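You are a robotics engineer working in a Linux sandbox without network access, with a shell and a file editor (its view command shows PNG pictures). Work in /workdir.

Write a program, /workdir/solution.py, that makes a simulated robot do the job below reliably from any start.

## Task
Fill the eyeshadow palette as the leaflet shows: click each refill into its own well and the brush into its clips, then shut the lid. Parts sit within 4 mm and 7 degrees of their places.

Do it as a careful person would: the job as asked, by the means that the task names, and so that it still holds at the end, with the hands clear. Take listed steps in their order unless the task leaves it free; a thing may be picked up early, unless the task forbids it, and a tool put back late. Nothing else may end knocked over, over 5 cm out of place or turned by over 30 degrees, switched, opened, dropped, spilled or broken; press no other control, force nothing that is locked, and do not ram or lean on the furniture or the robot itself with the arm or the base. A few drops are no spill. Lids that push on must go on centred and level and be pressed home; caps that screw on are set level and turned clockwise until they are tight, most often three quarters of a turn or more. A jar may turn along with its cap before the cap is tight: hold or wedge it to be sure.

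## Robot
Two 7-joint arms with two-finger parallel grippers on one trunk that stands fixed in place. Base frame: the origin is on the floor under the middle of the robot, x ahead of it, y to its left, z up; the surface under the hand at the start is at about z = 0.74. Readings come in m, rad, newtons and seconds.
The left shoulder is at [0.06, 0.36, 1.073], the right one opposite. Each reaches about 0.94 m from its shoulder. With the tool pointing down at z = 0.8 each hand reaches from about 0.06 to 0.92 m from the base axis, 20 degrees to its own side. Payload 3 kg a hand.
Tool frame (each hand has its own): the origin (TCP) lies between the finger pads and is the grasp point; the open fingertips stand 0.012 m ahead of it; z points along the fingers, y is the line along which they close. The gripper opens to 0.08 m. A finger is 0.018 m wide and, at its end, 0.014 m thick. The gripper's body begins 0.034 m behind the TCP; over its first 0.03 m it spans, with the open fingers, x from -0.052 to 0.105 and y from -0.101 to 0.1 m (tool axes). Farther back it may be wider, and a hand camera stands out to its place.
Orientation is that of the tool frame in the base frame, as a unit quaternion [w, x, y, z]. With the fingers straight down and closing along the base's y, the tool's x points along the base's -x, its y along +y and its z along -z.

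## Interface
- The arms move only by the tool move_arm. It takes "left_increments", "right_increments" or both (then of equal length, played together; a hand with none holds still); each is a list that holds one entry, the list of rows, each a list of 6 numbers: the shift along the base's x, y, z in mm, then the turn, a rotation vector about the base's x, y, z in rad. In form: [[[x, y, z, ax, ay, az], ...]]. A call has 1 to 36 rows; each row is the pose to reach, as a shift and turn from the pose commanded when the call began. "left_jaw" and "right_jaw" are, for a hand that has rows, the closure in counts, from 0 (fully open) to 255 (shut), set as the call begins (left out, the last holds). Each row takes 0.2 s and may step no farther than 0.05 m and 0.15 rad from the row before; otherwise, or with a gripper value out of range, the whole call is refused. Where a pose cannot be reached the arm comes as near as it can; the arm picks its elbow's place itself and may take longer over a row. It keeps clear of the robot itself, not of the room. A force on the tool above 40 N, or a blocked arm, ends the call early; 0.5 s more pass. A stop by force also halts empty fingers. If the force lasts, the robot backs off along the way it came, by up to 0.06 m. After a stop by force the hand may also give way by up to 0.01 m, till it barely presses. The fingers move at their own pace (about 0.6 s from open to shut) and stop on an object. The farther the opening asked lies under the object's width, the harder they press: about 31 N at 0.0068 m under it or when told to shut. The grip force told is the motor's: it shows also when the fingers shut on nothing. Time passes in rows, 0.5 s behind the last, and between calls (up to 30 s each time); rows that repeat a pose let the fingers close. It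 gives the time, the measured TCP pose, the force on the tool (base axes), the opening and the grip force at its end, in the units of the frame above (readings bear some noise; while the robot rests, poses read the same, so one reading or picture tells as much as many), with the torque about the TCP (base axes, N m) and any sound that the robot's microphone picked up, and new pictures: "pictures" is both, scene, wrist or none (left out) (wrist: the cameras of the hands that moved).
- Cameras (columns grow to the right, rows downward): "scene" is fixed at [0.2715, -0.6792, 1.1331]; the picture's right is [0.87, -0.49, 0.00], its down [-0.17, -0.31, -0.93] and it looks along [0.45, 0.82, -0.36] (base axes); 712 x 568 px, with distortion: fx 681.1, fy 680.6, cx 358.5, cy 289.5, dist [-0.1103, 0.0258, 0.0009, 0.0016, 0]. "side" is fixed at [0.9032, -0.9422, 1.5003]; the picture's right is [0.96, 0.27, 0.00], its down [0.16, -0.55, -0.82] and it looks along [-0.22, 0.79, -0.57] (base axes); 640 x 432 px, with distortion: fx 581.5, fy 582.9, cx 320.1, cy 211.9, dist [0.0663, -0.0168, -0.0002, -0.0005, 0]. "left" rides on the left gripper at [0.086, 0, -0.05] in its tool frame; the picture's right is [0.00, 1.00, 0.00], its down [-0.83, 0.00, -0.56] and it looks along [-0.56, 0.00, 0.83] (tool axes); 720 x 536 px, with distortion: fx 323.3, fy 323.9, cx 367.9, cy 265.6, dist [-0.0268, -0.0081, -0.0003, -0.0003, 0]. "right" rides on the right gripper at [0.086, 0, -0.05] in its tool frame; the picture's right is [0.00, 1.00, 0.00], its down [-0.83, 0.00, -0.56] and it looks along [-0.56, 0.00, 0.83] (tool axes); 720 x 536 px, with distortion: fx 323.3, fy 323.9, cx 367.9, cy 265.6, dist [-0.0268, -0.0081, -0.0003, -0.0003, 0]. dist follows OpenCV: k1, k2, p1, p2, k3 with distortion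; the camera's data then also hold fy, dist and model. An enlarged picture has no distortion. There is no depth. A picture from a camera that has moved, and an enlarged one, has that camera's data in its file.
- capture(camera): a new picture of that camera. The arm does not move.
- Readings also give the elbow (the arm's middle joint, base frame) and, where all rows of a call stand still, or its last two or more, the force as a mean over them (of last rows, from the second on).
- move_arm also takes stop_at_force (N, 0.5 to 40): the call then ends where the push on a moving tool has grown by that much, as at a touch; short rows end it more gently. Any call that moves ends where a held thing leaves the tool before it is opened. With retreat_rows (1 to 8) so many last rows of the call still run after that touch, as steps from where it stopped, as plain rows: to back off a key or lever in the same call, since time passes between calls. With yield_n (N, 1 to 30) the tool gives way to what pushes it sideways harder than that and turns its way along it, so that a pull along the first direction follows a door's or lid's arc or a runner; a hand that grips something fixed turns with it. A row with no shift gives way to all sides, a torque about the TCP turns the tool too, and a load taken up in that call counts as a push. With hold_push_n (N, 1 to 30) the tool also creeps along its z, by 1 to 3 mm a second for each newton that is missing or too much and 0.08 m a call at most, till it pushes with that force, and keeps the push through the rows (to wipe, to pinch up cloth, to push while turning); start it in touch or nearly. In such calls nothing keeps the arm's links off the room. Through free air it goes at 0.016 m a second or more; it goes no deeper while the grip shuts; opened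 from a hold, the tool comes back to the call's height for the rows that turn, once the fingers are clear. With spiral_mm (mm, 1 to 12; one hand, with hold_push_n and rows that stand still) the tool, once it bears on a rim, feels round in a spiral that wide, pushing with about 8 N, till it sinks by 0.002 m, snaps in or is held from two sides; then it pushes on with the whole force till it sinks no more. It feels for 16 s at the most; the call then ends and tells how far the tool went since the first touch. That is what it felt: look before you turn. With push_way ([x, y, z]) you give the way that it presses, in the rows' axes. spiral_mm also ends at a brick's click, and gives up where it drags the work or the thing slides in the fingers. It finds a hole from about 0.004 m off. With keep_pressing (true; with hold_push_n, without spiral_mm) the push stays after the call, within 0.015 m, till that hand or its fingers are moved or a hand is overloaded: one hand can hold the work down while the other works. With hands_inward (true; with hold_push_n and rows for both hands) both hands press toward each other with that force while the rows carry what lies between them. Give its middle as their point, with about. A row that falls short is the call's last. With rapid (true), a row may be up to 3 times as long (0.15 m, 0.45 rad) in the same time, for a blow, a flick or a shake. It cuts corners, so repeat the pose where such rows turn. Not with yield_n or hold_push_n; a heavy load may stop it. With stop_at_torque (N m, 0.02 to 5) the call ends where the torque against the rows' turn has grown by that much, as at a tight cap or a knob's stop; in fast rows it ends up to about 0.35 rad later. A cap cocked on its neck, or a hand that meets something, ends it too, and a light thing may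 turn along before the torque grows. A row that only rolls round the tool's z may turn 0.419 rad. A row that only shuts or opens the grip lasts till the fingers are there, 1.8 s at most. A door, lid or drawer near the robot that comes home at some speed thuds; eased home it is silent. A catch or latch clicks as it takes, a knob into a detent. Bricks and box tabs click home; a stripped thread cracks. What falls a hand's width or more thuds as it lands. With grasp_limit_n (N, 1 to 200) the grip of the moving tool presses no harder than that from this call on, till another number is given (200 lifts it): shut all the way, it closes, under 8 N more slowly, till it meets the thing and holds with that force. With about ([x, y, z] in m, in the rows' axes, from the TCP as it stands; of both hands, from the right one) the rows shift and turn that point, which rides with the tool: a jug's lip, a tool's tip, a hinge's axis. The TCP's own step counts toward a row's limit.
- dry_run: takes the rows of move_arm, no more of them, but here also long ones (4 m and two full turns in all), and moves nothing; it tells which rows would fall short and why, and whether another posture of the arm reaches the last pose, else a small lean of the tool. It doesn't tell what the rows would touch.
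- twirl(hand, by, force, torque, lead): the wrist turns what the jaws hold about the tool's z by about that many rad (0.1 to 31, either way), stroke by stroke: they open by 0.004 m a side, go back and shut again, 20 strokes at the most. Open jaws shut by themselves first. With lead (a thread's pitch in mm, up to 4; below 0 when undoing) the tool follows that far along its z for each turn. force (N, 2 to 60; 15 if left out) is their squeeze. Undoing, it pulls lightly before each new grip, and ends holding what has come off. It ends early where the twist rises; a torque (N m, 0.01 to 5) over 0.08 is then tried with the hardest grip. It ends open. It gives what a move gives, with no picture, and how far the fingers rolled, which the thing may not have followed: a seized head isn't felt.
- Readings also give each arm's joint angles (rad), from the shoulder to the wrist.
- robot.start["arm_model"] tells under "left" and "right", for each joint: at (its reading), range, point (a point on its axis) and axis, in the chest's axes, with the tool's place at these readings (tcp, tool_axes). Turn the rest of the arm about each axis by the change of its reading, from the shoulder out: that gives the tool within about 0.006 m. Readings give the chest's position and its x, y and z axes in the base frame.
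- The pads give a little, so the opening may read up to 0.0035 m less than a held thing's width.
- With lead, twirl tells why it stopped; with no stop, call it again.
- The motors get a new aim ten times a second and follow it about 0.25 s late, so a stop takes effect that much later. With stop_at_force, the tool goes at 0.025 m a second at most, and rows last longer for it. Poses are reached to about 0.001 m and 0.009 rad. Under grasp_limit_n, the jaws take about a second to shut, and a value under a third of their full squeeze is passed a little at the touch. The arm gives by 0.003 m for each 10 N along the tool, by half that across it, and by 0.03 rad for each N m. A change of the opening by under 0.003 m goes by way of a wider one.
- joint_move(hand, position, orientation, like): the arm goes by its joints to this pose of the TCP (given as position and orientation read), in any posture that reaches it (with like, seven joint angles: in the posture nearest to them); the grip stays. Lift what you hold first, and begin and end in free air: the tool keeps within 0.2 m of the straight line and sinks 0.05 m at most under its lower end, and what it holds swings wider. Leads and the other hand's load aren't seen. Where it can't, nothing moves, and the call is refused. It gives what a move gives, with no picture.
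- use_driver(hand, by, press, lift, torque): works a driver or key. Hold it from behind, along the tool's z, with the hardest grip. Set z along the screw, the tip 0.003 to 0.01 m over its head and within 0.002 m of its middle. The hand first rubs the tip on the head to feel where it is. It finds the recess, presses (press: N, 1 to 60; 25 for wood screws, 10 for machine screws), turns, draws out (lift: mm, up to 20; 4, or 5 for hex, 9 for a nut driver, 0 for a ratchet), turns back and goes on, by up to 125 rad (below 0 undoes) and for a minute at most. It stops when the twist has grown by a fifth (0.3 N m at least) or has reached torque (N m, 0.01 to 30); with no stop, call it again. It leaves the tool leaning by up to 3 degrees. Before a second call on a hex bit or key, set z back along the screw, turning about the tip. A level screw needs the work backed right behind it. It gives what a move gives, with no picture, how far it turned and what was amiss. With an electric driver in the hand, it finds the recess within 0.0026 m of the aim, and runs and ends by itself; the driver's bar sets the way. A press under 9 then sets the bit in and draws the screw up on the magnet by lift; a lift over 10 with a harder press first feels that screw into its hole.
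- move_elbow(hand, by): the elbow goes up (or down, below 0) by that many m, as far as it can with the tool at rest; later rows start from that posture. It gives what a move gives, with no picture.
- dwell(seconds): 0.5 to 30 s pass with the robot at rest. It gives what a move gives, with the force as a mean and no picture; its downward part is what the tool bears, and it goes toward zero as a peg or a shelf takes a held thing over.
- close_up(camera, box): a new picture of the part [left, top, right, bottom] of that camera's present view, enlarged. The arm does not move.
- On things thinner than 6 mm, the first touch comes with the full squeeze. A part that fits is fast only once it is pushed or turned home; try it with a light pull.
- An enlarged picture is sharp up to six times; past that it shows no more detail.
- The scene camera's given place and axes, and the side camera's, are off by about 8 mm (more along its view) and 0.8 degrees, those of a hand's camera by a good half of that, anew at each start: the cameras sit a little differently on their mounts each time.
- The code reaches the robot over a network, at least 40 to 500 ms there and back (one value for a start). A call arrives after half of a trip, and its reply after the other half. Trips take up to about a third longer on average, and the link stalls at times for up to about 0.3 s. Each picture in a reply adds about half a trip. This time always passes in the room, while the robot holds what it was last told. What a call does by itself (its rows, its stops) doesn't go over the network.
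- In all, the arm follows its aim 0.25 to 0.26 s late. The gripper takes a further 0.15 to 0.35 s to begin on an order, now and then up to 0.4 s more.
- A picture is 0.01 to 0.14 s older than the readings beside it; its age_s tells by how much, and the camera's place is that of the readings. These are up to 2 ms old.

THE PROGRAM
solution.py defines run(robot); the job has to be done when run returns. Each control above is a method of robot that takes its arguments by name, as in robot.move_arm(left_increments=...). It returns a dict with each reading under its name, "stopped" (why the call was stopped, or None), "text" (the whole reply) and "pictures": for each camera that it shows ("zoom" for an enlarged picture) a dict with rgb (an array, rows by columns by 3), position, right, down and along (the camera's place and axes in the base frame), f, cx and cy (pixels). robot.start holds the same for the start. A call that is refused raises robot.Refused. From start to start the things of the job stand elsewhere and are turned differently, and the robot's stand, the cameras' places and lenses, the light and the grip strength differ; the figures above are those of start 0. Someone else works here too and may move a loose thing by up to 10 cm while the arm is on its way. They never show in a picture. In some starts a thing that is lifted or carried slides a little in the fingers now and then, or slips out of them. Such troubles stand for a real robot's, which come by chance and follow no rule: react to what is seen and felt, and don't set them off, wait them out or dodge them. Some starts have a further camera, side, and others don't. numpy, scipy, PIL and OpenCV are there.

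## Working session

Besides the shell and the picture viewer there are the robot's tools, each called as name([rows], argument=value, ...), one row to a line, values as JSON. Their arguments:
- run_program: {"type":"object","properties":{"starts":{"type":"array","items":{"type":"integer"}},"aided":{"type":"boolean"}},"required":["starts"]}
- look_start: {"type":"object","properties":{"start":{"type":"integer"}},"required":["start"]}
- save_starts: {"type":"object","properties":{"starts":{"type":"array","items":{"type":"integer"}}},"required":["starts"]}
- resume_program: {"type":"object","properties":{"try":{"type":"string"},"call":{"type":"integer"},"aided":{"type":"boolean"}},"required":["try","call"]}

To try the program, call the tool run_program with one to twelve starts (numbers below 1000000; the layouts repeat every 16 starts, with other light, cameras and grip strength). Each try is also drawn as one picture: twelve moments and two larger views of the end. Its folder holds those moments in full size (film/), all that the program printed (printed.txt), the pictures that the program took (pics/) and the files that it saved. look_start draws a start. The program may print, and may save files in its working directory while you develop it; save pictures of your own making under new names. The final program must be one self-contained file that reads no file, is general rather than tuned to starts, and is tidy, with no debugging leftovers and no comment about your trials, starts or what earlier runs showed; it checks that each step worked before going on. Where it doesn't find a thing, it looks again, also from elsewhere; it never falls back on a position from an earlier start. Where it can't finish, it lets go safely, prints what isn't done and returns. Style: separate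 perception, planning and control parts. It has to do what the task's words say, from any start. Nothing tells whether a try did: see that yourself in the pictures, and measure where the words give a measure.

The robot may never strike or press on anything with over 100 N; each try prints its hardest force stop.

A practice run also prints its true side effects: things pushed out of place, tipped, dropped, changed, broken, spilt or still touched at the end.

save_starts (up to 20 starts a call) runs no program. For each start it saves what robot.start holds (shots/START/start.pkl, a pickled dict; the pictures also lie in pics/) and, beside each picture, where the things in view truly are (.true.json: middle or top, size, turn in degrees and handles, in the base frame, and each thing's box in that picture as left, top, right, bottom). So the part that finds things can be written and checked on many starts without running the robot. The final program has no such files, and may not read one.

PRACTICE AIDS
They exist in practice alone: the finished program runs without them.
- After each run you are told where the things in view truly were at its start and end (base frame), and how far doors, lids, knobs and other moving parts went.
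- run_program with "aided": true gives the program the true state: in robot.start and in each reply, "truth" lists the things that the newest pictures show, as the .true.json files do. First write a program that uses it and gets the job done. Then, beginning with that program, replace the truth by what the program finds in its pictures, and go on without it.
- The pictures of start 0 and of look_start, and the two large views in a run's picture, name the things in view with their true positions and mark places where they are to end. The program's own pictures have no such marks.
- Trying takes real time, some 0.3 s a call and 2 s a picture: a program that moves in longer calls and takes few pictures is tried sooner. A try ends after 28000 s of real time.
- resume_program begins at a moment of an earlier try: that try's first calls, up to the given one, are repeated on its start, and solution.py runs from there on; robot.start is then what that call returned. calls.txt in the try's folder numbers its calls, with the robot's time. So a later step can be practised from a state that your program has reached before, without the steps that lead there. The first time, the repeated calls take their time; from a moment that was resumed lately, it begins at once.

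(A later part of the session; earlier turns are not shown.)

```bash
cd /workdir; cat src/1_perception.py | head -520
```

```text
# ======================================================================================
# Perception.  A thing is first spotted in views of the table warped as if seen from
# above; then its edges are fitted in enlarged pictures.
# ======================================================================================

# A tint is log(red / green), log(blue / green), log(green), against the white of the case.
TINTS = {"purple": (0.24, 0.59, -1.1), "pink": (0.545, 0.23, -0.65), "cream": (0.025, -0.205, -0.3),
         "teal": (-0.93, 0.0, -0.6), "brown": (0.345, -0.275, -1.3), "orange": (0.54, -0.71, -0.9),
         "mat": (0.0, -0.01, -0.75)}
MAP_STEP = 2 * MM
MAP_X, MAP_Y = np.arange(0.33, 1.05, MAP_STEP), np.arange(-0.58, 0.68, MAP_STEP)

Edges = namedtuple("Edges", "points along outward response weight", defaults=[1.0])


class Camera:
    """What has been learnt of a hand's camera: how it sits on its mount, and its colour cast."""

    def __init__(self):
        self.mount = np.eye(4)
        self.white = np.zeros(3, np.float32)


class View:
    """A picture without distortion, with its camera and the boxes of the hand in front of it."""

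    def __init__(self, picture, camera, hand_boxes):
        self.lens = np.array([[picture["f"], 0, picture["cx"]],
                              [0, picture.get("fy", picture["f"]), picture["cy"]], [0, 0, 1]])
        rgb = np.asarray(picture["rgb"])
        if picture.get("dist") is not None:
            rgb = cv2.undistort(rgb, self.lens, np.asarray(picture["dist"], float))
        logs = np.log(cv2.GaussianBlur(rgb.astype(np.float32), (0, 0), 0.7) + 3)
        self.raw = np.dstack([logs[..., 0] - logs[..., 1], logs[..., 2] - logs[..., 1], logs[..., 1]])
        axes = np.array([picture["right"], picture["down"], picture["along"]]).T
        self.told = frame(picture["position"], Rotation.from_matrix(axes).as_matrix())
        self.camera, self.hand_boxes = camera, hand_boxes

    @property
    def pose(self):
        return self.told @ self.camera.mount

    @property
    def tints(self):
        return self.raw - self.camera.white

    def pixels(self, points_in_camera):
        scaled = points_in_camera @ self.lens.T
        return scaled[..., :2] / np.maximum(scaled[..., 2:], 1e-6)

    def project(self, points):
        return self.pixels(apply(inverse(self.pose), points))

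    def pixels_per_metre(self, point):
        return self.lens[0, 0] / max(apply(inverse(self.pose), point)[2], 0.02)

    def ray(self, pixel):
        return self.pose[:3, :3] @ unit(np.linalg.solve(self.lens, [*pixel, 1.0]))

    def shows(self, points, screens=()):
        pixels = self.project(points)
        inside = ((pixels > 3) & (pixels < np.array(self.raw.shape[1::-1]) - 4)).all(-1)
        return inside & ~blocked(origin(self.pose), points, [*self.hand_boxes, *screens])

    def tints_at(self, points, screens=()):
        """The tints at a grid of points; NaN where the view does not show them."""
        values = sample(self.tints, self.project(points))
        values[~self.shows(points, screens)] = np.nan
        return values


def sample(image, pixels):
    grid = pixels.astype(np.float32).reshape(-1, pixels.shape[-2], 2)
    values = cv2.remap(image, grid, None, cv2.INTER_LINEAR, borderMode=cv2.BORDER_REPLICATE)
    return values.reshape(pixels.shape[:-1] + image.shape[2:])


def tint_distance(tints, name):
    """How many usual spreads the tints lie from a thing's own."""
    own = np.array(TINTS[name], np.float32)
    spread = (np.array([0.03, 0.05, 0.45]) + np.array([0.09, 0.13, 0]) * np.abs(own)).astype(np.float32)
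    return length((tints - own) / spread)


def likeness(tints, name):
    return np.exp(-0.5 * tint_distance(tints, name) ** 2)


def brightness(tints):
    return tints[..., 2]


def whiteness(tints):
    return 2 * tints[..., 1] - tints[..., 0] + tints[..., 2]


def warmth(tints):
    return tints[..., 0] - tints[..., 1]


def grid_on(pose, half, count=9):
    x, y = np.meshgrid(*(np.linspace(-h, h, count) for h in half[:2]))
    return apply(pose, np.dstack([x, y, 0 * x]))


# ---- spotting ------------------------------------------------------------------------

class Overview:
    """Views of the table warped onto a level plane at about the height of the things on it."""

    def __init__(self, views, table, screens=()):
        self.views, self.table, self.screens = views, table, screens
        x, y = np.meshgrid(MAP_X, MAP_Y)
        points = np.dstack([x, y, np.full_like(x, table + 0.011)])
        self.layers = np.array([view.tints_at(points, screens) for view in views])

    def map(self, feature):
        """A feature of the tints, averaged over the views that show each place."""
        layers = feature(self.layers)
        shown = np.isfinite(layers).sum(0)
        merged = np.nansum(layers, 0) / np.maximum(shown, 1)
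        merged[shown == 0] = np.median(merged[shown > 0])
        return merged.astype(np.float32)


def stencil(pattern, yaw, radius):
    """A pattern, given as a function of a thing's own x and y in mm, as a turned kernel."""
    steps = np.arange(-int(radius / MAP_STEP), int(radius / MAP_STEP) + 1) * MAP_STEP / MM
    x, y = np.meshgrid(steps, steps)
    cos, sin = np.cos(yaw), np.sin(yaw)
    return np.asarray(pattern(cos * x + sin * y, cos * y - sin * x), np.float32)


def mean_under(image, pattern, yaw, radius):
    kernel = stencil(pattern, yaw, radius)
    return cv2.filter2D(image, -1, kernel / kernel.sum(), borderType=cv2.BORDER_REPLICATE)


def within(x, y, half_x, half_y):
    return (np.abs(x) < half_x) & (np.abs(y) < half_y)


def best_spots(score_at, yaws, height, count, apart, least):
    """The poses with the highest scores, given a map of scores for each yaw."""
    best = np.full((len(MAP_Y), len(MAP_X)), -np.inf)
    best_yaw = np.zeros_like(best)
    for yaw in yaws:
        score = score_at(yaw)
        best_yaw[score > best] = yaw
        best = np.maximum(best, score)
    spots = []
    while len(spots) < count and best.max() > least:
        row, column = np.unravel_index(best.argmax(), best.shape)
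        spots.append(level(MAP_X[column], MAP_Y[row], height, best_yaw[row, column]))
        best[np.hypot(MAP_X - MAP_X[column], (MAP_Y - MAP_Y[row])[:, None]) < apart] = -np.inf
    return spots


def plate_contrast(image, yaw, half_x, half_y):
    """How much a rectangle stands out from its surroundings, mostly on its weakest side."""
    radius = np.hypot(half_x + 12, half_y + 12) * MM
    steps = []
    for sign in (-1, 1):
        for side in (lambda x, y, at: within(sign * x - half_x - at, y, 4, half_y),
                     lambda x, y, at: within(x, sign * y - half_y - at, half_x, 4)):
            inner = stencil(lambda x, y: side(x, y, -5), yaw, radius)
            outer = stencil(lambda x, y: side(x, y, 5), yaw, radius)
            steps.append(cv2.filter2D(image, -1, inner / inner.sum() - outer / outer.sum()))
    return 0.7 * np.min(steps, 0) + 0.3 * np.mean(steps, 0)


def spot_case(overview):
    """Likely poses of the case, each of which may still be half a turn off."""
    image = overview.map(whiteness)
    return best_spots(lambda yaw: plate_contrast(image, yaw, *CASE_HALF / MM),
                      np.arange(0, 180, 5) * DEG, overview.table + CASE_HEIGHT, 3, 0.06, 0.1)


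def spot_refill(overview, name):
    image = overview.map(lambda tints: likeness(tints, name))
    inner = mean_under(image, lambda x, y: np.hypot(x, y) < 13, 0, 0.04)
    around = mean_under(image, lambda x, y: np.abs(np.hypot(x, y) - 34) < 5, 0, 0.04)
    return best_spots(lambda _: inner - 1.5 * around, [0], overview.table + 0.01, 3, 0.04, 0.08)


def spot_brush(overview):
    """Likely poses of the brush: a dark bar with copper at both ends."""
    light = overview.map(brightness)
    red = overview.map(lambda tints: np.clip(tints[..., 0], 0, 0.35))

    def score_at(yaw):
        def mean(image, x0, y0, half_x):
            return mean_under(image, lambda x, y: within(x - x0, y - y0, half_x, 3), yaw, 0.05)
        flanks = np.minimum(mean(light, 0, -12, 30), mean(light, 0, 12, 30))
        ends = np.minimum(mean(red, -40, 0, 7), mean(red, 40, 0, 7))
        return np.minimum(flanks - mean(light, 0, 0, 30), 4 * (ends - mean(red, 0, 0, 26)))

    return best_spots(score_at, np.arange(0, 180, 6) * DEG, overview.table + 0.01, 3, 0.05, 0.1)


# ---- fitting edges -------------------------------------------------------------------

def step_in(feature, inside):
    """The response to an edge inside which a feature is higher (inside = 1) or lower (-1)."""
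    def response(profiles, _):
        values = np.exp(feature(profiles))
        return inside * (np.roll(values, 2, 1) - np.roll(values, -2, 1)) / values.mean(1, keepdims=True)
    return response


def line_on(own):
    """The response to the first thin line of another colour, going outward over a ground of this tint."""
    def response(profiles, steps_per_mm):
        hue, other = length((profiles - own)[..., :2]), length((profiles - own) * [1, 1, 0.25])
        lines = cv2.morphologyEx(other, cv2.MORPH_TOPHAT, np.ones((1, int(1.6 * steps_per_mm) | 1), np.uint8))
        lines = cv2.GaussianBlur(lines, (31, 1), 0.15 * steps_per_mm)
        inward = range(int(1.1 * steps_per_mm) + 1, int(2.4 * steps_per_mm) + 2)
        ground = np.mean([np.roll(hue, k, 1) for k in inward], 0) / (0.2 * length(own[:2]) + 0.02)
        earlier = np.max([np.roll(lines, k, 1) for k in inward], 0) / 0.02
        return cv2.GaussianBlur(0.17 * lines / (lines + 0.05) / (1 + ground ** 4 + earlier ** 4), (31, 1), 0.25 * steps_per_mm)
    return response


def border_of(own):
    """The response to the border of a patch of this tint against any other colour."""
    def response(profiles, steps_per_mm):
        rgb = np.exp(profiles[..., 2:] + profiles * [1, 1, 0])
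        steps = (np.roll(rgb, 2, 1) - np.roll(rgb, -2, 1)) / rgb.mean((1, 2), keepdims=True)
        other = length((profiles - own) * [1, 1, 0.08])
        near = range(2, int(steps_per_mm) + 3)
        inside, outside = (np.min([np.roll(other, side * k, 1) for k in near], 0) for side in (1, -1))
        return length(steps - 0.7 * steps.mean(2, keepdims=True)) * np.clip(outside / (inside + 0.02) - 1, 0, 1)
    return response


def rectangle_edges(pose, half, response, count=9, share=0.8):
    outward = np.repeat([[1, 0, 0], [0, 1, 0], [-1, 0, 0], [0, -1, 0]], count, 0)
    along = np.cross(UP, outward)
    offsets = np.tile(np.linspace(-share, share, count), 4)[:, None]
    points = (outward + along * offsets) * np.array([half[0], half[1], 0])
    return placed_edges(pose, Edges(points, along, outward, response))


def some_edges(edges, keep):
    return edges._replace(points=edges.points[keep], along=edges.along[keep], outward=edges.outward[keep])


def placed_edges(pose, edges):
    axes = pose[:3, :3].T
    return edges._replace(points=apply(pose, edges.points), along=edges.along @ axes, outward=edges.outward @ axes)


def shown_edges(edges, view, pose, screens=()):
    return some_edges(edges, view.shows(apply(pose, edges.points), screens))


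def find_marks(view, tints, in_camera, edges, reach):
    """Looks across each edge for its place in the picture: the model's points, the pixels found,
    the direction across the edge in weighted m per pixel, and whether there was a clear edge."""
    points = apply(in_camera, edges.points)
    pixels = view.pixels(points)
    along = unit(view.pixels(apply(in_camera, edges.points + edges.along * 1e-4)) - pixels)
    across = along[:, ::-1] * [1, -1]
    outward = view.pixels(apply(in_camera, edges.points + edges.outward * 1e-4)) - pixels
    across *= np.where((across * outward).sum(1) < 0, -1, 1)[:, None]
    scale = view.lens[0, 0] / np.maximum(points[:, 2], 0.02)
    step = max(0.1 * MM, 0.6 / scale.mean())
    margin = int(2.4 * MM / step) + 4
    offsets = np.arange(-int(reach / step) - margin, int(reach / step) + margin + 1) * step
    line = pixels[:, None] + (across * scale[:, None])[:, None] * offsets[:, None]
    profiles = np.mean([sample(tints, line + (along * scale[:, None] * side * 3 * step)[:, None])
                        for side in range(-4, 5)], 0)
    response = edges.response(profiles, MM / step)[:, margin - 1:1 - margin]
    offsets = offsets[margin - 1:1 - margin]
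    best = (response * (1 - 0.4 * (offsets / reach) ** 2))[:, 1:-1].argmax(1) + 1
    before, peak, after = (response[np.arange(len(best)), best + k] for k in (-1, 0, 1))
    fine = np.clip(0.5 * (before - after) / np.minimum(before - 2 * peak + after, -1e-9), -1, 1)
    found = pixels + across * (scale * (offsets[best] + fine * step))[:, None]
    return edges.points, found, edges.weight * across / scale[:, None], peak > 0.035


def count_found(view, pose, edges):
    """How many points of the edges a view shows just where they should be."""
    if not len(edges.points):
        return 0
    points, found, across, clear = find_marks(view, view.tints, inverse(view.pose) @ pose, edges, MM)
    return (clear & (np.abs(((view.project(apply(pose, points)) - found) * across).sum(1)) < 0.23 * MM)).sum()


def fit_edges(views, in_camera, edges_in, spread, reaches, tolerance=0.3 * MM):
    """Finds the numbers x, each about 0 within its spread, for which a thing at in_camera(x, view)
    has the edges_in(x, view) where the views show them.  Also gives the share that agrees."""
    x, spread, agreeing = np.zeros(len(spread)), np.array(spread, float), 0.0
    tints = [view.tints for view in views]

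    def misses(numbers):
        return np.concatenate([((view.pixels(apply(in_camera(numbers, view), points)) - found) * across).sum(1)
                               for view, (points, found, across, _) in marks])

    for reach in reaches:
        marks = [(view, find_marks(view, image, in_camera(x, view), edges, reach))
                 for view, image in zip(views, tints) for edges in edges_in(x, view) if len(edges.points)]
        if not marks:
            return x, 0.0
        clear = np.concatenate([mark[3] for _, mark in marks])
        for softness in (reach, reach / 3, reach / 6):
            miss = misses(x)
            slope = np.array([misses(x + nudge) - miss for nudge in np.eye(len(x)) * 1e-6]).T / 1e-6
            weights = clear / (1 + (miss / softness) ** 2) ** 2 / max(tolerance, reach / 4) ** 2
            x = x - np.linalg.solve((slope.T * weights) @ slope + np.diag(spread ** -2),
                                    (slope.T * weights) @ miss + x / spread ** 2)
        agreeing = (clear & (np.abs(misses(x)) < tolerance)).sum() / max(len(clear), 12)
    return x, agreeing


def fit_pose(views, guess, edges_at, spread, reaches, tolerance=0.3 * MM):
    """fit_edges for a pose near a guess; the spread is in mm and degrees, in the thing's own axes."""
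    x, agreeing = fit_edges(views, lambda x, view: inverse(view.pose) @ guess @ twist(x),
                            lambda x, view: edges_at(view, guess @ twist(x)),
                            np.array(spread) * np.repeat([MM, DEG], 3), np.array(reaches) * MM, tolerance)
    return guess @ twist(x), agreeing


# ---- the refills ---------------------------------------------------------------------

RING_MARKS = 9


def ring_edges(eye, own):
    """The silver ring on a refill's top, but for a side that merges with the outline from this eye."""
    ring = rectangle_edges(shift(z=REFILL_HALF[2]), [RING_HALF] * 2, line_on(own), RING_MARKS, 0.85)
    sight = eye - ring.points
    return some_edges(ring, (sight[:, 2] > 0.01) & (sight[:, 2] > -0.8 * (sight * ring.outward).sum(1)))


def outline_edges(eye, own):
    """The outline of a refill, a box with rounded edges, from an eye in its frame."""
    core, axes, marks = REFILL_HALF - REFILL_ROUNDING, np.eye(3), []
    for (i, j, k), a, b in itertools.product(((0, 1, 2), (1, 2, 0), (2, 0, 1)), (-1, 1), (-1, 1)):
        if (a * eye[j] > core[j]) != (b * eye[k] > core[k]):
            middle = a * core[j] * axes[j] + b * core[k] * axes[k]
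            outward = unit(np.cross(axes[i], eye - middle))
            outward *= np.sign(outward @ middle)
            marks += [(middle + REFILL_ROUNDING * outward + share * core[i] * axes[i], axes[i], outward)
                      for share in np.linspace(-0.8, 0.8, 2 if i == 2 else 4)]
    return Edges(*np.array(marks).transpose(1, 0, 2), border_of(own), 0.35)


def corners_of(outline):
    """The four corners of an outline that is about a quadrilateral, clockwise in the picture."""
    first = outline[length(outline - outline.mean(0)).argmax()]
    third = outline[length(outline - first).argmax()]
    aside = (outline - first) @ ((third - first)[::-1] * [1, -1])
    return np.array([first, outline[aside.argmax()], third, outline[aside.argmin()]], float)


def faces_near(view, name, point, roughest):
    """The corners of the smooth patches of a refill's colour, the nearest to a point first."""
    per_mm = view.pixels_per_metre(point) * MM
    tints = cv2.GaussianBlur(view.tints, (0, 0), 0.2 * per_mm)
    disc = cv2.getStructuringElement(cv2.MORPH_ELLIPSE, (int(1.2 * per_mm) | 1,) * 2)
    roughness = length(cv2.morphologyEx(tints, cv2.MORPH_GRADIENT, disc) * [1, 1, 0.5])
    mask = ((tint_distance(tints, name) < 4) & (roughness < roughest)).astype(np.uint8)
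    mask = cv2.morphologyEx(mask, cv2.MORPH_OPEN, disc, iterations=2)
    patches = [corners_of(outline[:, 0]) for outline in cv2.findContours(mask, cv2.RETR_LIST, cv2.CHAIN_APPROX_NONE)[0]
               if 11 < np.sqrt(cv2.contourArea(outline)) / per_mm < 36]
    return sorted(patches, key=lambda corners: length(corners.mean(0) - view.project(point)))[:3]


def poses_from_face(view, corners, face, half):
    """The two poses at which a refill shows these corners of a face, given in its own frame."""
    model = np.array([(-1, 1, 0), (1, 1, 0), (1, -1, 0), (-1, -1, 0)]) * [*half, 0]
    _, turns, shifts, _ = cv2.solvePnPGeneric(model, corners, view.lens, None, flags=cv2.SOLVEPNP_IPPE)
    return [view.pose @ twist(np.r_[moved[:, 0], turned[:, 0]]) @ inverse(face) for turned, moved in zip(turns, shifts)]


def faces(view, pose):
    """Whether a refill turns its top toward a view."""
    return apply(inverse(pose), origin(view.pose))[2] > REFILL_HALF[2]


def refill_guesses(view, name, near, ring_shown):
    """Rough poses of a refill near a pose, from a face that is taken for its top or else its underside."""
    face, half = (turn(), 12 * MM) if ring_shown else (turn(x=np.pi), 14 * MM)
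    if ring_shown == faces(view, near):
        yield near
    for roughest in (0.09, 0.05, 0.16):
        for corners in faces_near(view, name, origin(near), roughest):
            yield from (pose for pose in poses_from_face(view, corners, face @ shift(z=REFILL_HALF[2]), (half, half))
                        if length(origin(pose) - origin(near)) < 0.08)


def face_tint(view, pose):
    """The tint of a refill's top or underside, whichever a view shows."""
    face = pose @ shift(z=REFILL_HALF[2] * np.sign(apply(inverse(pose), origin(view.pose))[2]))
    return np.median(sample(view.tints, view.project(grid_on(face, (0.01, 0.01)))), (0, 1))


def fit_refill_from(view, name, guess, screens):
    """Fits a refill to its ring, or to its outline too where some of the ring is out of sight.
    Gives the share of both that is found, and the pose."""
    own = face_tint(view, guess)

    def ring_and_outline(pose):
        eye = apply(inverse(pose), origin(view.pose))
        return [shown_edges(edges(eye, own), view, pose, screens) for edges in (ring_edges, outline_edges)]

    def edges_at(_, pose):
        ring, outline = ring_and_outline(pose)
        return [ring] if len(ring.points) == 4 * RING_MARKS else [ring, outline]

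    if tint_distance(own, name) > 4:
        return 0.0, guess
    pose, _ = fit_pose([view], guess, edges_at, [8, 8, 8, 15, 15, 10], [2.5, 1.5, 0.8, 0.5], 0.22 * MM)
    found, shown = np.array([1, 0.6]) @ [(count_found(view, pose, edges), len(edges.points)) for edges in ring_and_outline(pose)]
    return found / max(shown, 8), pose


def fit_refill(view, name, near, screens=()):
    """The pose of a refill that lies near a pose, however it is turned; None if it isn't seen.  Less
    evidence will do where it was expected.  An outline without a ring counts only if no ring is seen."""
    def best_fit(ring_shown):
        best = 0.0, None
        for guess in refill_guesses(view, name, near, ring_shown):
            share, pose = fit_refill_from(view, name, guess, screens)
            expected = length(origin(pose) - origin(near)) < 3 * MM and angle_between(pose[:3, 2], near[:3, 2]) < 4 * DEG
            if ring_shown == faces(view, pose) and share + 0.1 * expected > best[0]:
                best = share + 0.1 * expected, pose
            if best[0] > 0.95:
                break
        return best

    merit, pose = best_fit(True)
    if merit > 0.6:
        return pose if merit > 0.76 else None
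    merit, pose = best_fit(False)
    return pose if merit > 0.88 else None


# ---- the case ------------------------------------------------------------------------

def seated_ring(view, case, name):
    """The ring of a refill in its well; it isn't found there on a refill of another colour."""
    seat = seat_of(name)
    own = face_tint(view, case @ seat)
    eye = apply(inverse(case @ seat), origin(view.pose))
    return placed_edges(seat, ring_edges(eye, own if tint_distance(own, name) < 4 else np.array(TINTS[name], np.float32)))


def case_edges(view, case, filled, screens=()):
    """The rings of the seated refills, the rims of the empty wells and the outline of the case's top,
    as far as they show."""
    rings = [shown_edges(seated_ring(view, case, name), view, case, screens) for name in WELLS if name in filled]
    screens = [*screens, *grown(case_boxes(case)[1:], MM)]
    screens += [Box(case @ seat_of(name), part_box(name).half + 2 * MM) for name in filled]
    rims = [rectangle_edges(shift(*seat_of(name)[:2, 3]), [WELL_HALF] * 2, step_in(brightness, -1), 7)
            for name in WELLS if name not in filled]
    outline = rectangle_edges(np.eye(4), CASE_HALF, step_in(whiteness, 1), 12)
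    return rings + [shown_edges(edges, view, case, screens) for edges in (*rims, outline)]


def fit_case(views, guess, filled, screens=(), rough=False):
    """The pose of the case near a guess, and the share of its edges that agree."""
    def edges_at(view, pose):
        return case_edges(view, pose, filled, screens)

    if rough:
        return fit_pose(views, guess, edges_at, [10, 10, 5, 0.01, 0.01, 6], [14, 9, 5, 3, 1.5], 0.6 * MM)
    return fit_pose(views, guess, edges_at, [3, 3, 1, 0.1, 0.1, 2], [4, 2, 1, 0.7])


def orient_case(view, spot, filled):
    """The best fit of the case over its quarter turns about a spot."""
    fits = [fit_case([view], spot @ turn(z=k * np.pi / 2), filled, rough=True) for k in range(4)]
    return max(fits, key=lambda fit: fit[1])


def calibrate(views, guess):
    """Fits the case and a camera's mount to its views of the empty case from several sides, and
    takes the camera's white from them.  Gives the case's pose and the share of edges that agree."""
    camera = views[0].camera

    def in_camera(x, view):
        return inverse(view.pose @ twist(x[4:])) @ guess @ level(*x[:4])

    x, agreeing = fit_edges(views, in_camera,
                            lambda x, view: case_edges(view, view.pose @ in_camera(x, view), ())[:-1],
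                            [0.01, 0.01, 0.004, 0.05] + [0.008] * 3 + [0.015] * 3,
                            np.array([14, 9, 5, 3, 1.5, 1, 0.7]) * MM)
    case = guess @ level(*x[:4])
    if agreeing > 0.6:
        camera.mount = camera.mount @ twist(x[4:])
        bar = grid_on(case @ shift(9 * MM), (4 * MM, 60 * MM))
        tints = np.array([view.tints_at(bar) for view in views]).reshape(-1, 3)
        camera.white = camera.white + np.nanmedian(tints, 0)
    return case, agreeing


# ---- the brush -----------------------------------------------------------------------

def unlike_handle(tints):
    """Low on the black handle; a shadow on wood is as dark, but warmer."""
    return brightness(tints) + 2 * np.clip(warmth(tints), 0, 0.5)


def brush_facing(view, brush):
    """The direction, across the brush and in its frame, in which it faces a view."""
    return unit(apply(inverse(brush), origin(view.pose)) * [0, 1, 1])


def brush_edges(view, brush):
    """The rims of the two ferrules, and the handle's sides unless they face its own shadow."""
    axis, facing = np.array([1.0, 0, 0]), brush_facing(view, brush)
    sideways = np.cross(axis, facing)
    places = np.linspace(-0.9, 0.9, 16)[:, None] * HANDLE_HALF * axis
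    sides = [Edges(places + outward * BRUSH_RADIUS, np.tile(axis, (16, 1)), np.tile(outward, (16, 1)),
                   step_in(unlike_handle, -1))
             for outward in (sideways, -sideways) if brush[2, :3] @ outward > -0.25]
```

```bash
cd /workdir; cat src/1_perception.py | tail -n +520; cat src/3_control.py
```

```text
             for outward in (sideways, -sideways) if brush[2, :3] @ outward > -0.25]
    angles = np.tile(np.linspace(-0.7, 0.7, 7), 2)[:, None]
    radial = np.cos(angles) * facing + np.sin(angles) * sideways
    ends = np.repeat([axis, -axis], 7, 0)
    rims = Edges(ends * HANDLE_HALF + radial * BRUSH_RADIUS, np.cross(axis, radial), ends,
                 step_in(lambda tints: 2 * tints[..., 0] + 0.3 * tints[..., 2], -1))
    return [shown_edges(edges, view, brush) for edges in (*sides, rims)]


def brush_probes(view, brush):
    """Rows of points in the brush's frame: on the handle, beside it, on its ends and on the ferrules."""
    facing = brush_facing(view, brush)
    sideways = np.cross([1, 0, 0], facing)
    handle, end, ferrule = np.linspace(-27, 27, 9), np.linspace(23, 30.5, 9), np.linspace(33, 40, 9)
    rows = [(handle, 3 * sideways), (handle, -3 * sideways), (handle, 8 * sideways), (handle, -8 * sideways),
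            (end, 5 * facing), (-end, 5 * facing), (ferrule, 5 * facing), (-ferrule, 5 * facing)]
    return np.array([np.outer(places, [1, 0, 0]) + offset for places, offset in rows]) * MM


def copper_contrast(redness):
    """How much redder than the handle's end the duller ferrule is, from the redness along brush_probes."""
    return (redness[..., 6:] - redness[..., 4:6]).min(-1)


def brush_guesses(view, near):
    """A pose, and then the few different ones near it at which a view best shows a black bar between copper ends."""
    yield near
    nudges = np.array(list(itertools.product(np.arange(-24, 25, 2), np.arange(-18, 19, 1.5), [0]))) * MM
    image = cv2.GaussianBlur(np.dstack([unlike_handle(view.tints), view.tints[..., 0]]), (0, 0),
                             0.7 * MM * view.pixels_per_metre(origin(near)))
    scored = []
    for yaw, slope in itertools.product(np.arange(-16, 17, 2) * DEG, np.array([0, -9, 9]) * DEG):
        pose = near @ turn(z=yaw) @ turn(y=slope)
        points = brush_probes(view, pose).reshape(-1, 3) + nudges[:, None]
        light, red = sample(image, view.project(apply(pose, points))).reshape(-1, 8, 9, 2).transpose(3, 0, 1, 2)
        contrast = np.percentile(light[:, 2:4].min(1) - light[:, :2].max(1), 35, axis=1)
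        scores = contrast + 6 * np.minimum(copper_contrast(red.mean(2)), 0.25) - abs(slope)
        scored += [(scores[k], pose @ shift(*nudges[k])) for k in np.argsort(-scores)[:30]]
    for _ in range(4):
        _, guess = max(scored, key=lambda entry: entry[0])
        yield guess
        scored = [(score - 10 * (length(origin(pose) - origin(guess)) < 6 * MM and abs(pose[2, 0] - guess[2, 0]) < 0.05), pose)
                  for score, pose in scored]


def fit_brush(views, near):
    """The pose of the brush near another; None if it isn't seen.  A single view tells little of its
    height, which is then taken to be about that of `near`."""
    spread = [5, 5, 7, 0.01, 8, 4] if len(views) > 1 else [4, 3, 1, 0.01, 3, 3]
    best = 0.7, None
    for guess in itertools.chain.from_iterable(brush_guesses(view, near) for view in views):
        pose, agreeing = fit_pose(views, guess, brush_edges, spread, [6, 4, 2.5, 1.5, 1][len(views) == 1:], 0.8 * MM)
        red = np.array([sample(view.tints, view.project(apply(pose, brush_probes(view, pose)))) for view in views])
        if agreeing > best[0] and copper_contrast(red[..., 0].mean(2)).max() > 0.12:
            best = agreeing, pose
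        if best[0] > 0.9:
            break
    return best[1]


# ---- the boards, the leaflet and the wall --------------------------------------------

MAT_HALF = BOARD_HALF - 8 * MM


def find_leaflet(overview):
    """The pose of the middle of the leaflet's foot, with x pointing behind it; None if none is seen."""
    image = overview.map(whiteness)

    def score_at(yaw):
        def mean(x0, y0, half_x, half_y):
            return mean_under(image, lambda x, y: within(x - x0, y - y0, half_x, half_y), yaw, 0.25)
        front = [mean(9, y, 6, 50) - mean(-9, y, 6, 50) for y in (-150, -50, 50, 150)]
        ends = [mean(15, side * 195, 12, 10) - mean(15, side * 230, 12, 10) for side in (-1, 1)]
        return np.mean(front, 0) + np.min(front, 0) + np.min(ends, 0)

    def edges_at(view, pose):
        face = leaflet_face(np.eye(4)) @ shift(z=LEAFLET_SLOPE / 2) @ turn(y=-np.pi / 2)
        edges = rectangle_edges(face, (LEAFLET_SLOPE / 2, LEAFLET_HALF_WIDTH), step_in(whiteness, 1), 24, 0.95)
        return [shown_edges(some_edges(edges, edges.points[:, 2] < 0.13), view, pose)]

    for spot in best_spots(score_at, np.arange(-21, 22, 3) * DEG, overview.table, 1, 0.1, 0.3):
        return fit_pose(overview.views, spot, edges_at, [12, 8, 0.01, 0.01, 0.01, 3], [18, 12, 8, 5, 3], 2 * MM)[0]
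    return None


def find_wall(overview):
    """The y at which the table ends against the wall on the left; the nearest likely y if that isn't seen."""
    x, y = np.meshgrid(np.arange(0.45, 0.6, 0.004), np.arange(NEAREST_WALL - 0.02, 0.78, 0.002))
    points = np.dstack([x, y, np.full_like(x, overview.table)])
    profile = np.ma.masked_invalid([warmth(view.tints_at(points)) for view in overview.views]).mean((0, 2))
    steps = (profile[:-6] - profile[6:]).filled(0)
    return y[steps.argmax() + 3, 0] if steps.max() > 0.2 else NEAREST_WALL


def find_boards(overview):
    """The boxes of the grey boards, and of the cradles that stand on one of them."""
    image = overview.map(lambda tints: likeness(tints, "mat"))

    def score_at(yaw):
        inside = mean_under(image, lambda x, y: within(x, y, *MAT_HALF / MM), yaw, 0.135)
        around = mean_under(image, lambda x, y: within(x, y, *MAT_HALF / MM + 10) & ~within(x, y, *MAT_HALF / MM), yaw, 0.135)
        return inside - around

    def edges_at(view, pose):
        return [shown_edges(rectangle_edges(np.eye(4), MAT_HALF, step_in(warmth, -1), 14), view, pose, overview.screens)]

    boxes = []
    for spot in best_spots(score_at, np.arange(0, 180, 4) * DEG, overview.table + BOARD_HEIGHT, 2, 0.14, 0.45):
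        board = fit_pose(overview.views, spot, edges_at, [5, 5, 0.01, 0.01, 0.01, 3], [8, 5, 3], 2 * MM)[0]
        boxes.append(box((-100, 100), (-75, 75), (-9, 0), board))
        for side in (-1, 1):
            cradles = [box((x - 4, x + 4), (side * 27, side * 50), (0, 11), board) for x in (-28, 28)]
            places = [(apply(cradle.pose, np.outer(np.arange(-6, 7, 3) * MM, [0, 1, 0]))[:, :2]
                       - [MAP_X[0], MAP_Y[0]]) / MAP_STEP for cradle in cradles]
            if sample(image, np.array(places)).mean(1).max() < 0.45:
                boxes += cradles
    return boxes


# ======================================================================================
# Control.  Stances become rows of move_arm, and what comes back is checked.
# ======================================================================================

GENTLE_GRIP, FULL_GRIP = 12, 200                                                          # N
FAST, CARRYING, SLOW, CREEPING, PRESSING = 40 * MM, 22 * MM, 6 * MM, 2 * MM, 0.5 * MM    # per row


class Setback(Exception):
    """A step did not go as planned."""


class Link:
    """The robot, with its latest readings and the sounds that it has heard."""

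    def __init__(self, robot):
        self.robot, self.readings, self.sounds = robot, robot.start, []

    def call(self, control, **arguments):
        try:
            reply = getattr(self.robot, control)(**arguments)
        except self.robot.Refused as refusal:
            raise Setback(f"the robot refused {control}: {refusal}") from None
        if "left_position" in reply:
            self.readings = reply
        self.sounds += [line for line in reply["text"].splitlines() if line.startswith("heard")]
        return reply

    def heard(self, *words):
        return any(word in sound for sound in self.sounds for word in words)


class Arm:
    """One arm with its gripper and camera."""

    def __init__(self, link, hand):
        self.link, self.hand, self.camera = link, hand, Camera()
        self.whole_view = self.camera_in_tool = None

    @property
    def tool(self):
        w, x, y, z = self.link.readings[self.hand + "_orientation"]
        return frame(self.link.readings[self.hand + "_position"], Rotation.from_quat([x, y, z, w]).as_matrix())

    @property
    def stance(self):
        return stances_of(self.hand, self.tool)[0]

    @property
    def opening(self):
        return self.link.readings[self.hand + "_grip_width"]

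    def holds(self, name):
        squeezing = self.link.readings[self.hand + "_gripper_force"] > 5
        return squeezing and self.opening > 0.7 * width_of(name)

    def play(self, tools, opening=None, **limits):
        """One call through these poses of the tool; tells why it was stopped, if it was."""
        now = self.tool
        rows = [[*(tool[:3, 3] - now[:3, 3]) / MM, *rotation_vector(tool[:3, :3] @ now[:3, :3].T)] for tool in tools]
        arguments = {self.hand + "_increments": [np.array(rows).tolist()]}
        if opening is not None:
            arguments[self.hand + "_jaw"] = round(255 * float(np.clip(1 - opening / WIDEST, 0, 1)))
        arguments.update({key: limit for key, limit in limits.items() if limit is not None})
        return self.link.call("move_arm", **arguments)["stopped"]

    def move(self, goal, pace, opening=None, stop_at_force=None):
        """Straight to a stance, easing in and out; tells whether it got there without such a touch."""
        start = self.stance
        rows = 1.5 * max(length(goal[:3] - start[:3]) / pace, length(goal[3:] - start[3:]) / min(0.11, 8 * pace))
        pieces = int(rows / 30) + 1
        times = np.linspace(0, 1, int(rows / pieces) + 3)[1:]
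        for piece in range(pieces):
            stances = start + np.outer((piece + 3 * times ** 2 - 2 * times ** 3) / pieces, goal - start)
            stopped = self.play(tools_at(stances), opening, stop_at_force=stop_at_force)
            if stopped and stop_at_force:
                return False
            if stopped:
                raise Setback(f"the {self.hand} arm was stopped: {stopped}")
            if 5 * MM < effort(self.stance, stances[-1]) < 30 * MM:
                self.play(tools_at(np.linspace(self.stance, stances[-1], 5)[1:]))
            if effort(self.stance, stances[-1]) > 8 * MM:
                raise Setback(f"the {self.hand} arm fell short")
        return True

    @property
    def swivel(self):
        """How far the elbow has drifted round, out of the upright plane that the plans assume."""
        return abs(self.link.readings[self.hand + "_joint angles"][2])

    def untwist(self):
        """Brings the elbow back into that plane; for a hand that is parked."""
        readings, way = self.link.readings, abs(bearing(self.hand, origin(self.tool)))
        _, shoulder, _, elbow, _, wrist, _ = readings[self.hand + "_joint angles"]
        self.link.call("joint_move", hand=self.hand, position=list(readings[self.hand + "_position"]),
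                       orientation=list(readings[self.hand + "_orientation"]),
                       like=[float(angle) for angle in (-way, shoulder, 0, elbow, 0, wrist, -way)])

    def set_fingers(self, opening, **limits):
        self.play([self.tool] * 2, opening, **limits)

    def press(self, direction, travel, force):
        """Creeps along a direction until it meets this force; tells whether it did."""
        steps = np.arange(1, min(int(travel / PRESSING), 36) + 1) * PRESSING
        return bool(self.play([shift(*direction * step) @ self.tool for step in steps], stop_at_force=force))

    def drag(self, change):
        """Sets the fingertips lightly on what is under them and changes the stance by so much, piece by
        piece; it ends early where they slip off."""
        self.press(-UP, 0.008, 2)
        height = self.stance[2]
        pieces = int(length(change[:3]) / (25 * MM)) + 1
        for _ in range(pieces):
            stances = self.stance + np.outer(np.r_[0, np.linspace(0, 1, 9)] / pieces, change)
            self.play(tools_at(stances), hold_push_n=3, push_way=[0, 0, -1])
            if self.stance[2] < height - 3 * MM:
                break

    def view_of(self, picture, allowance):
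        boxes = grown(finger_boxes(self.opening) + HAND_BOXES[:1], allowance)
        return View(picture, self.camera, placed(self.tool, boxes))

    def look(self):
        self.whole_view = self.view_of(self.link.call("capture", camera=self.hand)["pictures"][self.hand], 5 * MM)
        self.camera_in_tool = inverse(self.tool) @ self.whole_view.told
        return self.whole_view

    def look_at(self, point, radius):
        """An enlarged picture of what lies within a radius of a point."""
        if self.whole_view is None:
            self.look()
        seen = apply(inverse(self.tool @ self.camera_in_tool @ self.camera.mount), point)
        size = np.array(self.whole_view.raw.shape[1::-1])
        half = size / 2 * np.clip(2 * radius * self.whole_view.lens[0, 0] / max(seen[2], 0.02) / size[1], 1 / 6, 0.95)
        middle = np.clip(self.whole_view.pixels(seen), half, size - half)
        part = [int(value) for value in (*(middle - half), *(middle + half))]
        return self.view_of(self.link.call("close_up", camera=self.hand, box=part)["pictures"]["zoom"], MM)
```

```bash
cd /workdir; head -330 src/2_planning.py
```

```text
# ======================================================================================
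# Planning.  A stance is x, y, z of the TCP, the tool's lean from upright (a level rotation
# vector) and its yaw, which counts whole turns as the wrist does.  A grip is the pose of
# a part in the tool's frame.
# ======================================================================================

HANDS = ("left", "right")
SHOULDERS = {"left": np.array([0.06, 0.36, 1.073]), "right": np.array([0.06, -0.36, 1.073])}
WRIST_MIDDLE, WRIST_PLAY = {"left": -np.pi / 4, "right": np.pi / 4}, 2.74
UPPER_ARM, FOREARM, LONGEST_STRETCH = 0.3266, 0.3928, 0.708
DOWNWARD = np.diag([-1.0, 1.0, -1.0, 1.0])
MARGINS = np.array([0.8] * 2 + [2] * 2 + [5] * len(HAND_BOXES) + [10]) * MM   # tips, shanks, hand, forearm
AMPLE, WIDEST = 12 * MM, 80 * MM
BACK_OFF = 34 * MM

Option = namedtuple("Option", "cost hand grip stance opening")
Transfer = namedtuple("Transfer", "pick attitudes")     # how the part is laid down; None if it goes to its seat
Shove = namedtuple("Shove", "cost hand stance way from_above")
Stroke = namedtuple("Stroke", "cost hand entry stances")


class World:
    """What is known of the things on the table."""

    def __init__(self):
        self.table, self.wall = TABLE_HEIGHT, NEAREST_WALL
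        self.case = self.leaflet = None
        self.lid_angles = [LID_OPEN]        # more than one while it is not known how far the lid has gone
        self.boards = []
        self.loose = {}
        self.seated = []

    def with_lid(self, *angles):
        other = copy.copy(self)
        other.lid_angles = angles
        return other

    def seat(self, name):
        return self.case @ seat_of(name)

    def tall_things(self, without=None):
        boxes = [] if self.leaflet is None else leaflet_boxes(self.leaflet)
        if self.case is None or without == LID:
            return boxes
        return boxes + [lid_box(lid_frame(self.case, angle)) for angle in self.lid_angles]

    def low_things(self, without=None):
        parts = {**self.loose, **{name: self.seat(name) for name in self.seated}}
        return (self.boards + ([] if self.case is None else case_boxes(self.case))
                + [Box(pose, part_box(name).half) for name, pose in parts.items() if name != without])

    def things(self, without=None):
        return self.tall_things(without) + self.low_things(without)

    def obstacles(self, without=None):
        """The things and the room: the table, the wall on its left, the wall and the shelf behind it."""
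        corner = shift(0.8 if self.leaflet is None else self.leaflet[0, 3], self.wall, self.table)
        spans = [((-700, 400), (-1500, 0), (-100, 0)), ((-1100, 400), (0, 100), (0, 1000)),
                 ((210, 400), (-1500, 0), (0, 1000)), ((30, 400), (-1500, 0), (600, 1000))]
        return self.things(without) + [box(*span, corner) for span in spans]


# ---- stances, reach and clearance ----------------------------------------------------

def tools_at(stances):
    stances = np.atleast_2d(stances)
    lean = Rotation.from_rotvec(np.c_[stances[:, 3:5], np.zeros(len(stances))])
    tools = np.tile(np.eye(4), (len(stances), 1, 1))
    tools[:, :3, :3] = (lean * Rotation.from_rotvec(np.outer(stances[:, 5], UP))).as_matrix()
    tools[:, :3, 3] = stances[:, :3]
    return tools @ DOWNWARD


def bearing(hand, points):
    away = np.asarray(points)[..., :2] - SHOULDERS[hand][:2]
    return np.arctan2(away[..., 1], away[..., 0])


def stances_of(hand, tools):
    tools = np.reshape(tools, (-1, 4, 4))
    lean = unit(np.cross(UP, -tools[:, :3, 2])) * np.arccos(np.clip(-tools[:, 2, 2:3], -1, 1))
    ahead = Rotation.from_rotvec(-lean).apply(-tools[:, :3, 0])
    middle = bearing(hand, tools[:, :3, 3]) + WRIST_MIDDLE[hand]
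    return np.c_[tools[:, :3, 3], lean[:, :2], middle + wrapped(np.arctan2(ahead[:, 1], ahead[:, 0]) - middle)]


def backed(stances, distance=BACK_OFF):
    """The stances drawn back, half along the fingers and half upward."""
    away = unit(UP - tools_at(stances)[:, :3, 2]) * distance
    return np.reshape(np.atleast_2d(stances) + np.c_[away, 0 * away], np.shape(stances))


def arm_at(hand, tools):
    """How much the arm has to spare (m) at these poses of the tool, and the poses of its forearm."""
    fingers = tools[:, :3, 2]
    flange = tools[:, :3, 3] - 0.207 * fingers - SHOULDERS[hand]
    outward = unit(flange - fingers * (flange * fingers).sum(1, keepdims=True))
    wrist = flange - 0.088 * outward
    roll = np.arctan2(-(outward * tools[:, :3, 1]).sum(1), -(outward * tools[:, :3, 0]).sum(1))
    stretch = length(wrist)
    spare = np.minimum(LONGEST_STRETCH - stretch, 0.1 * (WRIST_PLAY - np.abs(wrapped(roll - WRIST_MIDDLE[hand]))))
    across = unit(np.cross(UP, wrist))
    at_wrist = np.arccos(np.clip((stretch ** 2 + FOREARM ** 2 - UPPER_ARM ** 2) / (2 * stretch * FOREARM), -1, 1))
    to_elbow = Rotation.from_rotvec(across * at_wrist[:, None]).apply(-unit(wrist))
    forearms = np.tile(np.eye(4), (len(tools), 1, 1))
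    forearms[:, :3] = np.stack([to_elbow, across, np.cross(to_elbow, across),
                                SHOULDERS[hand] + wrist + 0.15 * to_elbow], 2)
    return spare, forearms


def gaps(poses, halves, obstacles):
    """For boxes at poses[i, j] with halves[j], the gap to the nearest obstacle, up to twice AMPLE."""
    result = np.full(poses.shape[:2], 2 * AMPLE)
    extents = (np.abs(poses[..., :3, :3]) @ halves[..., None])[..., 0] + 2 * AMPLE
    for pose, half in obstacles:
        near = (np.abs(poses[..., :3, 3] - pose[:3, 3]) < extents + np.abs(pose[:3, :3]) @ half).all(-1)
        if near.any():
            found = separation(poses[near], halves[near.nonzero()[1]], pose[None].repeat(near.sum(), 0), half[None])
            result[near] = np.minimum(result[near], found)
    return result


def slack(hand, stances, opening, obstacles, held=None):
    """How much room (m) is left beyond the margins at each stance, and how much reach."""
    tools = tools_at(stances)
    spare, forearms = arm_at(hand, tools)
    boxes = finger_boxes(opening) + HAND_BOXES
    poses, halves = [tools @ b.pose for b in boxes] + [forearms], [b.half for b in boxes] + [(0.2, 0.1, 0.055)]
    margins = MARGINS
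    if held is not None:
        poses, halves, margins = poses + [tools @ held.pose], halves + [held.half], np.r_[margins, 2 * MM]
    room = np.full(len(tools), -1.0)
    if (spare >= 0).any():
        room[spare >= 0] = (gaps(np.stack(poses, 1)[spare >= 0], np.array(halves), obstacles) - margins).min(1)
    return room, spare


def strain(room, spare):
    """The cost of being close to an obstacle or to the end of the arm's reach."""
    cost = 0.25 * np.clip(1 - room / 0.003, 0, 1) + 0.3 * np.clip(1 - spare / 0.025, 0, 1)
    return np.where((room >= 0) & (spare >= 0), cost, np.inf)


def cheapest_first(plans):
    return sorted((plan for plan in plans if np.isfinite(plan.cost)), key=lambda plan: plan.cost)


def approach_strain(hand, stances, opening, obstacles):
    """strain at the stances, or infinity where the hand can't come to them from BACK_OFF."""
    cost = strain(*slack(hand, stances, opening, obstacles))
    for distance in (BACK_OFF, BACK_OFF / 2):
        free = np.isfinite(cost)
        if free.any():
            cost[free] += 0.3 * strain(*slack(hand, backed(stances[free], distance), opening, obstacles))
    return cost


# ---- paths ---------------------------------------------------------------------------

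def effort(a, b):
    return length(b[..., :3] - a[..., :3]) + 0.1 * length(b[..., 3:] - a[..., 3:])


def densified(stances, step=0.008):
    pieces = [np.linspace(a, b, int(effort(a, b) / step) + 2) for a, b in zip(stances, stances[1:])]
    return np.concatenate(pieces)


def detours(hand, start, goal):
    """Lists of stances that may lead from one stance to another."""
    def raised(stance, height, pull=0.0):
        inward = unit((SHOULDERS[hand] - stance[:3]) * [1, 1, 0]) * pull
        return np.r_[stance[:2] + inward[:2], max(stance[2], height), stance[3:]]

    yield [start, goal]
    low = max(start[2], goal[2])
    for height in {low, low + 0.015, max(low, 0.85), max(low, 0.9), max(low, 0.96), max(low, 1.08)}:
        for pull_start, pull_goal in itertools.product((0, 0.06, 0.14), repeat=2):
            yield [start, raised(start, height, pull_start), raised(goal, height, pull_goal), goal]
    for angle in np.arange(8) * np.pi / 4:
        way = np.array([np.cos(angle), np.sin(angle), 0, 0, 0, 0])
        aside = start + 0.025 * way
        for height in (low, max(low, 0.9)):
            yield [start, aside, raised(aside, height), raised(goal, height), goal]
        for distance, turned in itertools.product((0.08, 0.16, 0.25), (0, 1)):
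            via = np.r_[goal[:2], low + 0.004, start[3:] + turned * (goal - start)[3:]] + distance * way
            if via[0] > 0.38:
                yield [start, raised(start, low), via, goal]
                yield [start, raised(start, low), via, np.r_[via[:3], goal[3:]], goal]


def plan_path(hand, start, goal, opening, obstacles, held=None):
    """A free path as a list of stances; a part is carried as low as it can be.  None if there is none."""
    def cost(path):
        path = np.array(path)
        return effort(path[:-1], path[1:]).sum() + 0.01 * len(path) + (held is not None) * 4 * path[:, 2].max()

    ends = np.array([start, goal])
    room_at_ends, spare_at_ends = slack(hand, ends, opening, obstacles, held)
    for path in sorted(detours(hand, start, goal), key=cost):
        stances = densified(path)
        room, spare = slack(hand, stances, opening, obstacles, held)
        from_ends = effort(stances[:, None], ends)
        if ((room >= np.minimum(0.6 * AMPLE, (room_at_ends - MM + 0.12 * from_ends).min(1))).all()
                and (spare >= np.minimum(0, (spare_at_ends - MM + 0.05 * from_ends).min(1))).all()):
            return [b for a, b in zip(path, path[1:]) if effort(a, b) > 1e-6]
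    return None


# ---- looking -------------------------------------------------------------------------

EYE = np.array([0.086, 0, -0.05])


def viewing_stance(hand, point, distance, swing, pitch, roll=0.0, aside=0.0):
    """The stance from which the hand's camera has a point in view, ahead of the fingers."""
    axes = turn(z=bearing(hand, point) + swing) @ turn(y=pitch) @ turn(x=roll) @ DOWNWARD
    sight = unit(np.array([-0.56, aside, 0.83])) * distance
    return stances_of(hand, shift(*point) @ axes @ shift(*-(EYE + sight)))[0]


def eyes_at(stances):
    return (tools_at(stances) @ np.r_[EYE, 1])[:, :3]


def plan_calibration(world, hand):
    """Stances that show the case from sides as different as the arm allows."""
    chosen = []
    for swing, pitch, roll, aside in ((0, -0.4, 0, 0), (1.1, 0.1, 0.3, 0.35), (0.5, 0.45, 0, 0),
                                      (-0.5, 0.4, -0.25, 0.3), (-1.1, 0, -0.3, -0.35), (-0.2, -0.15, 0.35, -0.4)):
        stances = np.array([viewing_stance(hand, origin(world.case), distance, swing * share, pitch * share - outward,
                                           roll * share, aside)
                            for share in (1, 0.6) for outward in (0, 0.2, 0.4) for distance in (0.2, 0.24, 0.29, 0.34)])
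        room, spare = slack(hand, stances, 0.08, grown(world.obstacles(), 0.02))
        chosen += list(stances[(room >= 0) & (spare >= 0) & (stances[:, 2] > world.table + 0.09)][:1])
    return chosen


def plan_look(world, point, stances_now, busy, other_eye=None):
    """The hand and stance for a close, slanting look at a point; from another side than other_eye, if given."""
    best = (np.inf, None, None)
    settings = np.array(list(itertools.product((0.17, 0.22, 0.3), np.arange(-3, 3.1, 0.5), (0.15, -0.1, -0.35))))
    for hand in stances_now:
        stances = np.array([viewing_stance(hand, point, *setting) for setting in settings])
        room, spare = slack(hand, stances, 0.08, grown(world.obstacles(), 0.015))
        eyes = eyes_at(stances)
        cost = (strain(room, spare) + 3 * settings[:, 0] + np.abs(settings[:, 2] + 0.1) + 0.4 * (hand != busy)
                + 0.6 * effort(stances, stances_now[hand]))
        around = point + CORNERS * [0.02, 0.02, 0]
        cost += [2 * blocked(eye, around, world.tall_things()).mean() for eye in eyes]
        if other_eye is not None:
            cost += 4 * np.clip(0.7 - angle_between(eyes - point, other_eye - point), 0, 1)
        if cost.min() < best[0]:
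            best = cost.min(), hand, stances[cost.argmin()]
    return best[1:]


# ---- picking and placing -------------------------------------------------------------

UPRIGHT = [(np.eye(4), 0)]
FROM_SIDE = UPRIGHT + [(turn(y=tilt * DEG), 0.4) for tilt in (-10, 10)]
FROM_BACK = [(turn(y=np.pi / 2) @ attitude, cost) for attitude, cost in FROM_SIDE] + [(turn(x=np.pi), 5)]


def grip_at(name, pitch, depth, offset=0, askew=0.0):
    """The grip that reaches so many mm under a refill's top or the brush's axis, so far from its middle."""
    tip = (0 if name == BRUSH else REFILL_HALF[2]) - (depth - 7.5 * abs(np.sin(pitch))) * MM
    return inverse(level(offset * MM, 0, tip, askew) @ turn(y=pitch) @ DOWNWARD @ shift(z=-FINGERTIP))


def grips_for(name):
    """The grips to try on a part, each with a cost: upright, deep and central ones are best."""
    depths, offsets = ((4, 3, 2), (0, -11, 11, -23, 23)) if name == BRUSH else ((9, 7, 5.5, 4.2), (0,))
    return [(grip_at(name, pitch, depth, offset), 1.2 * abs(pitch) + 1.6 / depth + 0.02 * abs(offset))
            for pitch, depth, offset in itertools.product(np.arange(-32, 41, 8) * DEG, depths, offsets)]


def end_grips():
    """Grips that will do to lift the brush out of a corner."""
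    return [(grip_at(BRUSH, pitch * DEG, 3, offset, askew * DEG), 1.3 + 0.02 * abs(pitch) + 0.03 * abs(askew))
            for pitch, offset, askew in itertools.product(range(-24, 25, 8), (-42, 42), (0, -10, 10))]


def corner_grips(name):
    """Grips over an edge of a refill, with which it can lie flat as well as stand on its side."""
    return [(grip_at(name, pitch * DEG, depth, np.sign(pitch) * offset), 1.6 / depth + 0.03 * offset)
            for pitch, depth, offset in itertools.product((-38, -30, 38, 46), (10, 8), (4, 8, 11))]


def in_sight(grip):
    """Whether the hand's camera is high enough over a part in this grip to measure it."""
    return grip[0, 2] > -0.3


def likenesses(name):
    """The turns that leave a part as it is, each with a cost."""
    if name == BRUSH:
        return [(turn(z=flip) @ turn(x=roll * DEG), 0.02 * abs(roll)) for flip in (0, np.pi) for roll in (0, -8, 8, -16, 16)]
    return [(turn(z=k * np.pi / 2), 0) for k in range(4)]


def options(world, name, hand, poses, grips, openings, near=None, keep_yaw=False):
    """For each grip, the cheapest way for the hand to have the part at one of the poses, as an Option.
    The poses, the grips and the openings come in pairs with their costs; a yaw like that of the stance
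    `near` is preferred, or even kept."""
    ends = [(pose @ like, cost + extra) for pose, cost in poses for like, extra in likenesses(name)]
    tools = np.array([pose for pose, _ in ends]) @ np.array([inverse(grip) for grip, _ in grips])[:, None]
    stances = stances_of(hand, tools)
    base = np.add.outer([cost for _, cost in grips], [cost for _, cost in ends])
    turning = 0 if near is None else np.abs(stances[:, 5] - near[5])
    base = base + (0.5 * length(stances[:, 3:5]) + 0.02 * turning + np.where(keep_yaw & (turning > 0.6), np.inf, 0)).reshape(base.shape)
    costs = np.array([base + extra + approach_strain(hand, stances, opening, world.obstacles(name)).reshape(base.shape)
                      for opening, extra in openings])
    found = []
    for index, (grip, _) in enumerate(grips):
        wide, end = np.unravel_index(costs[:, index].argmin(), costs[:, index].shape)
        found.append(Option(costs[wide, index, end], hand, grip, stances[index * len(ends) + end], openings[wide][0]))
    return found


def width_of(name):
    return 2 * part_box(name).half[1]


def pick_options(world, name, hand, poses, grips, **yaw):
    openings = [(width_of(name) + 10 * MM, 0), (width_of(name) + 5 * MM, 0.2)]
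    return options(world, name, hand, poses, grips, openings, **yaw)
```

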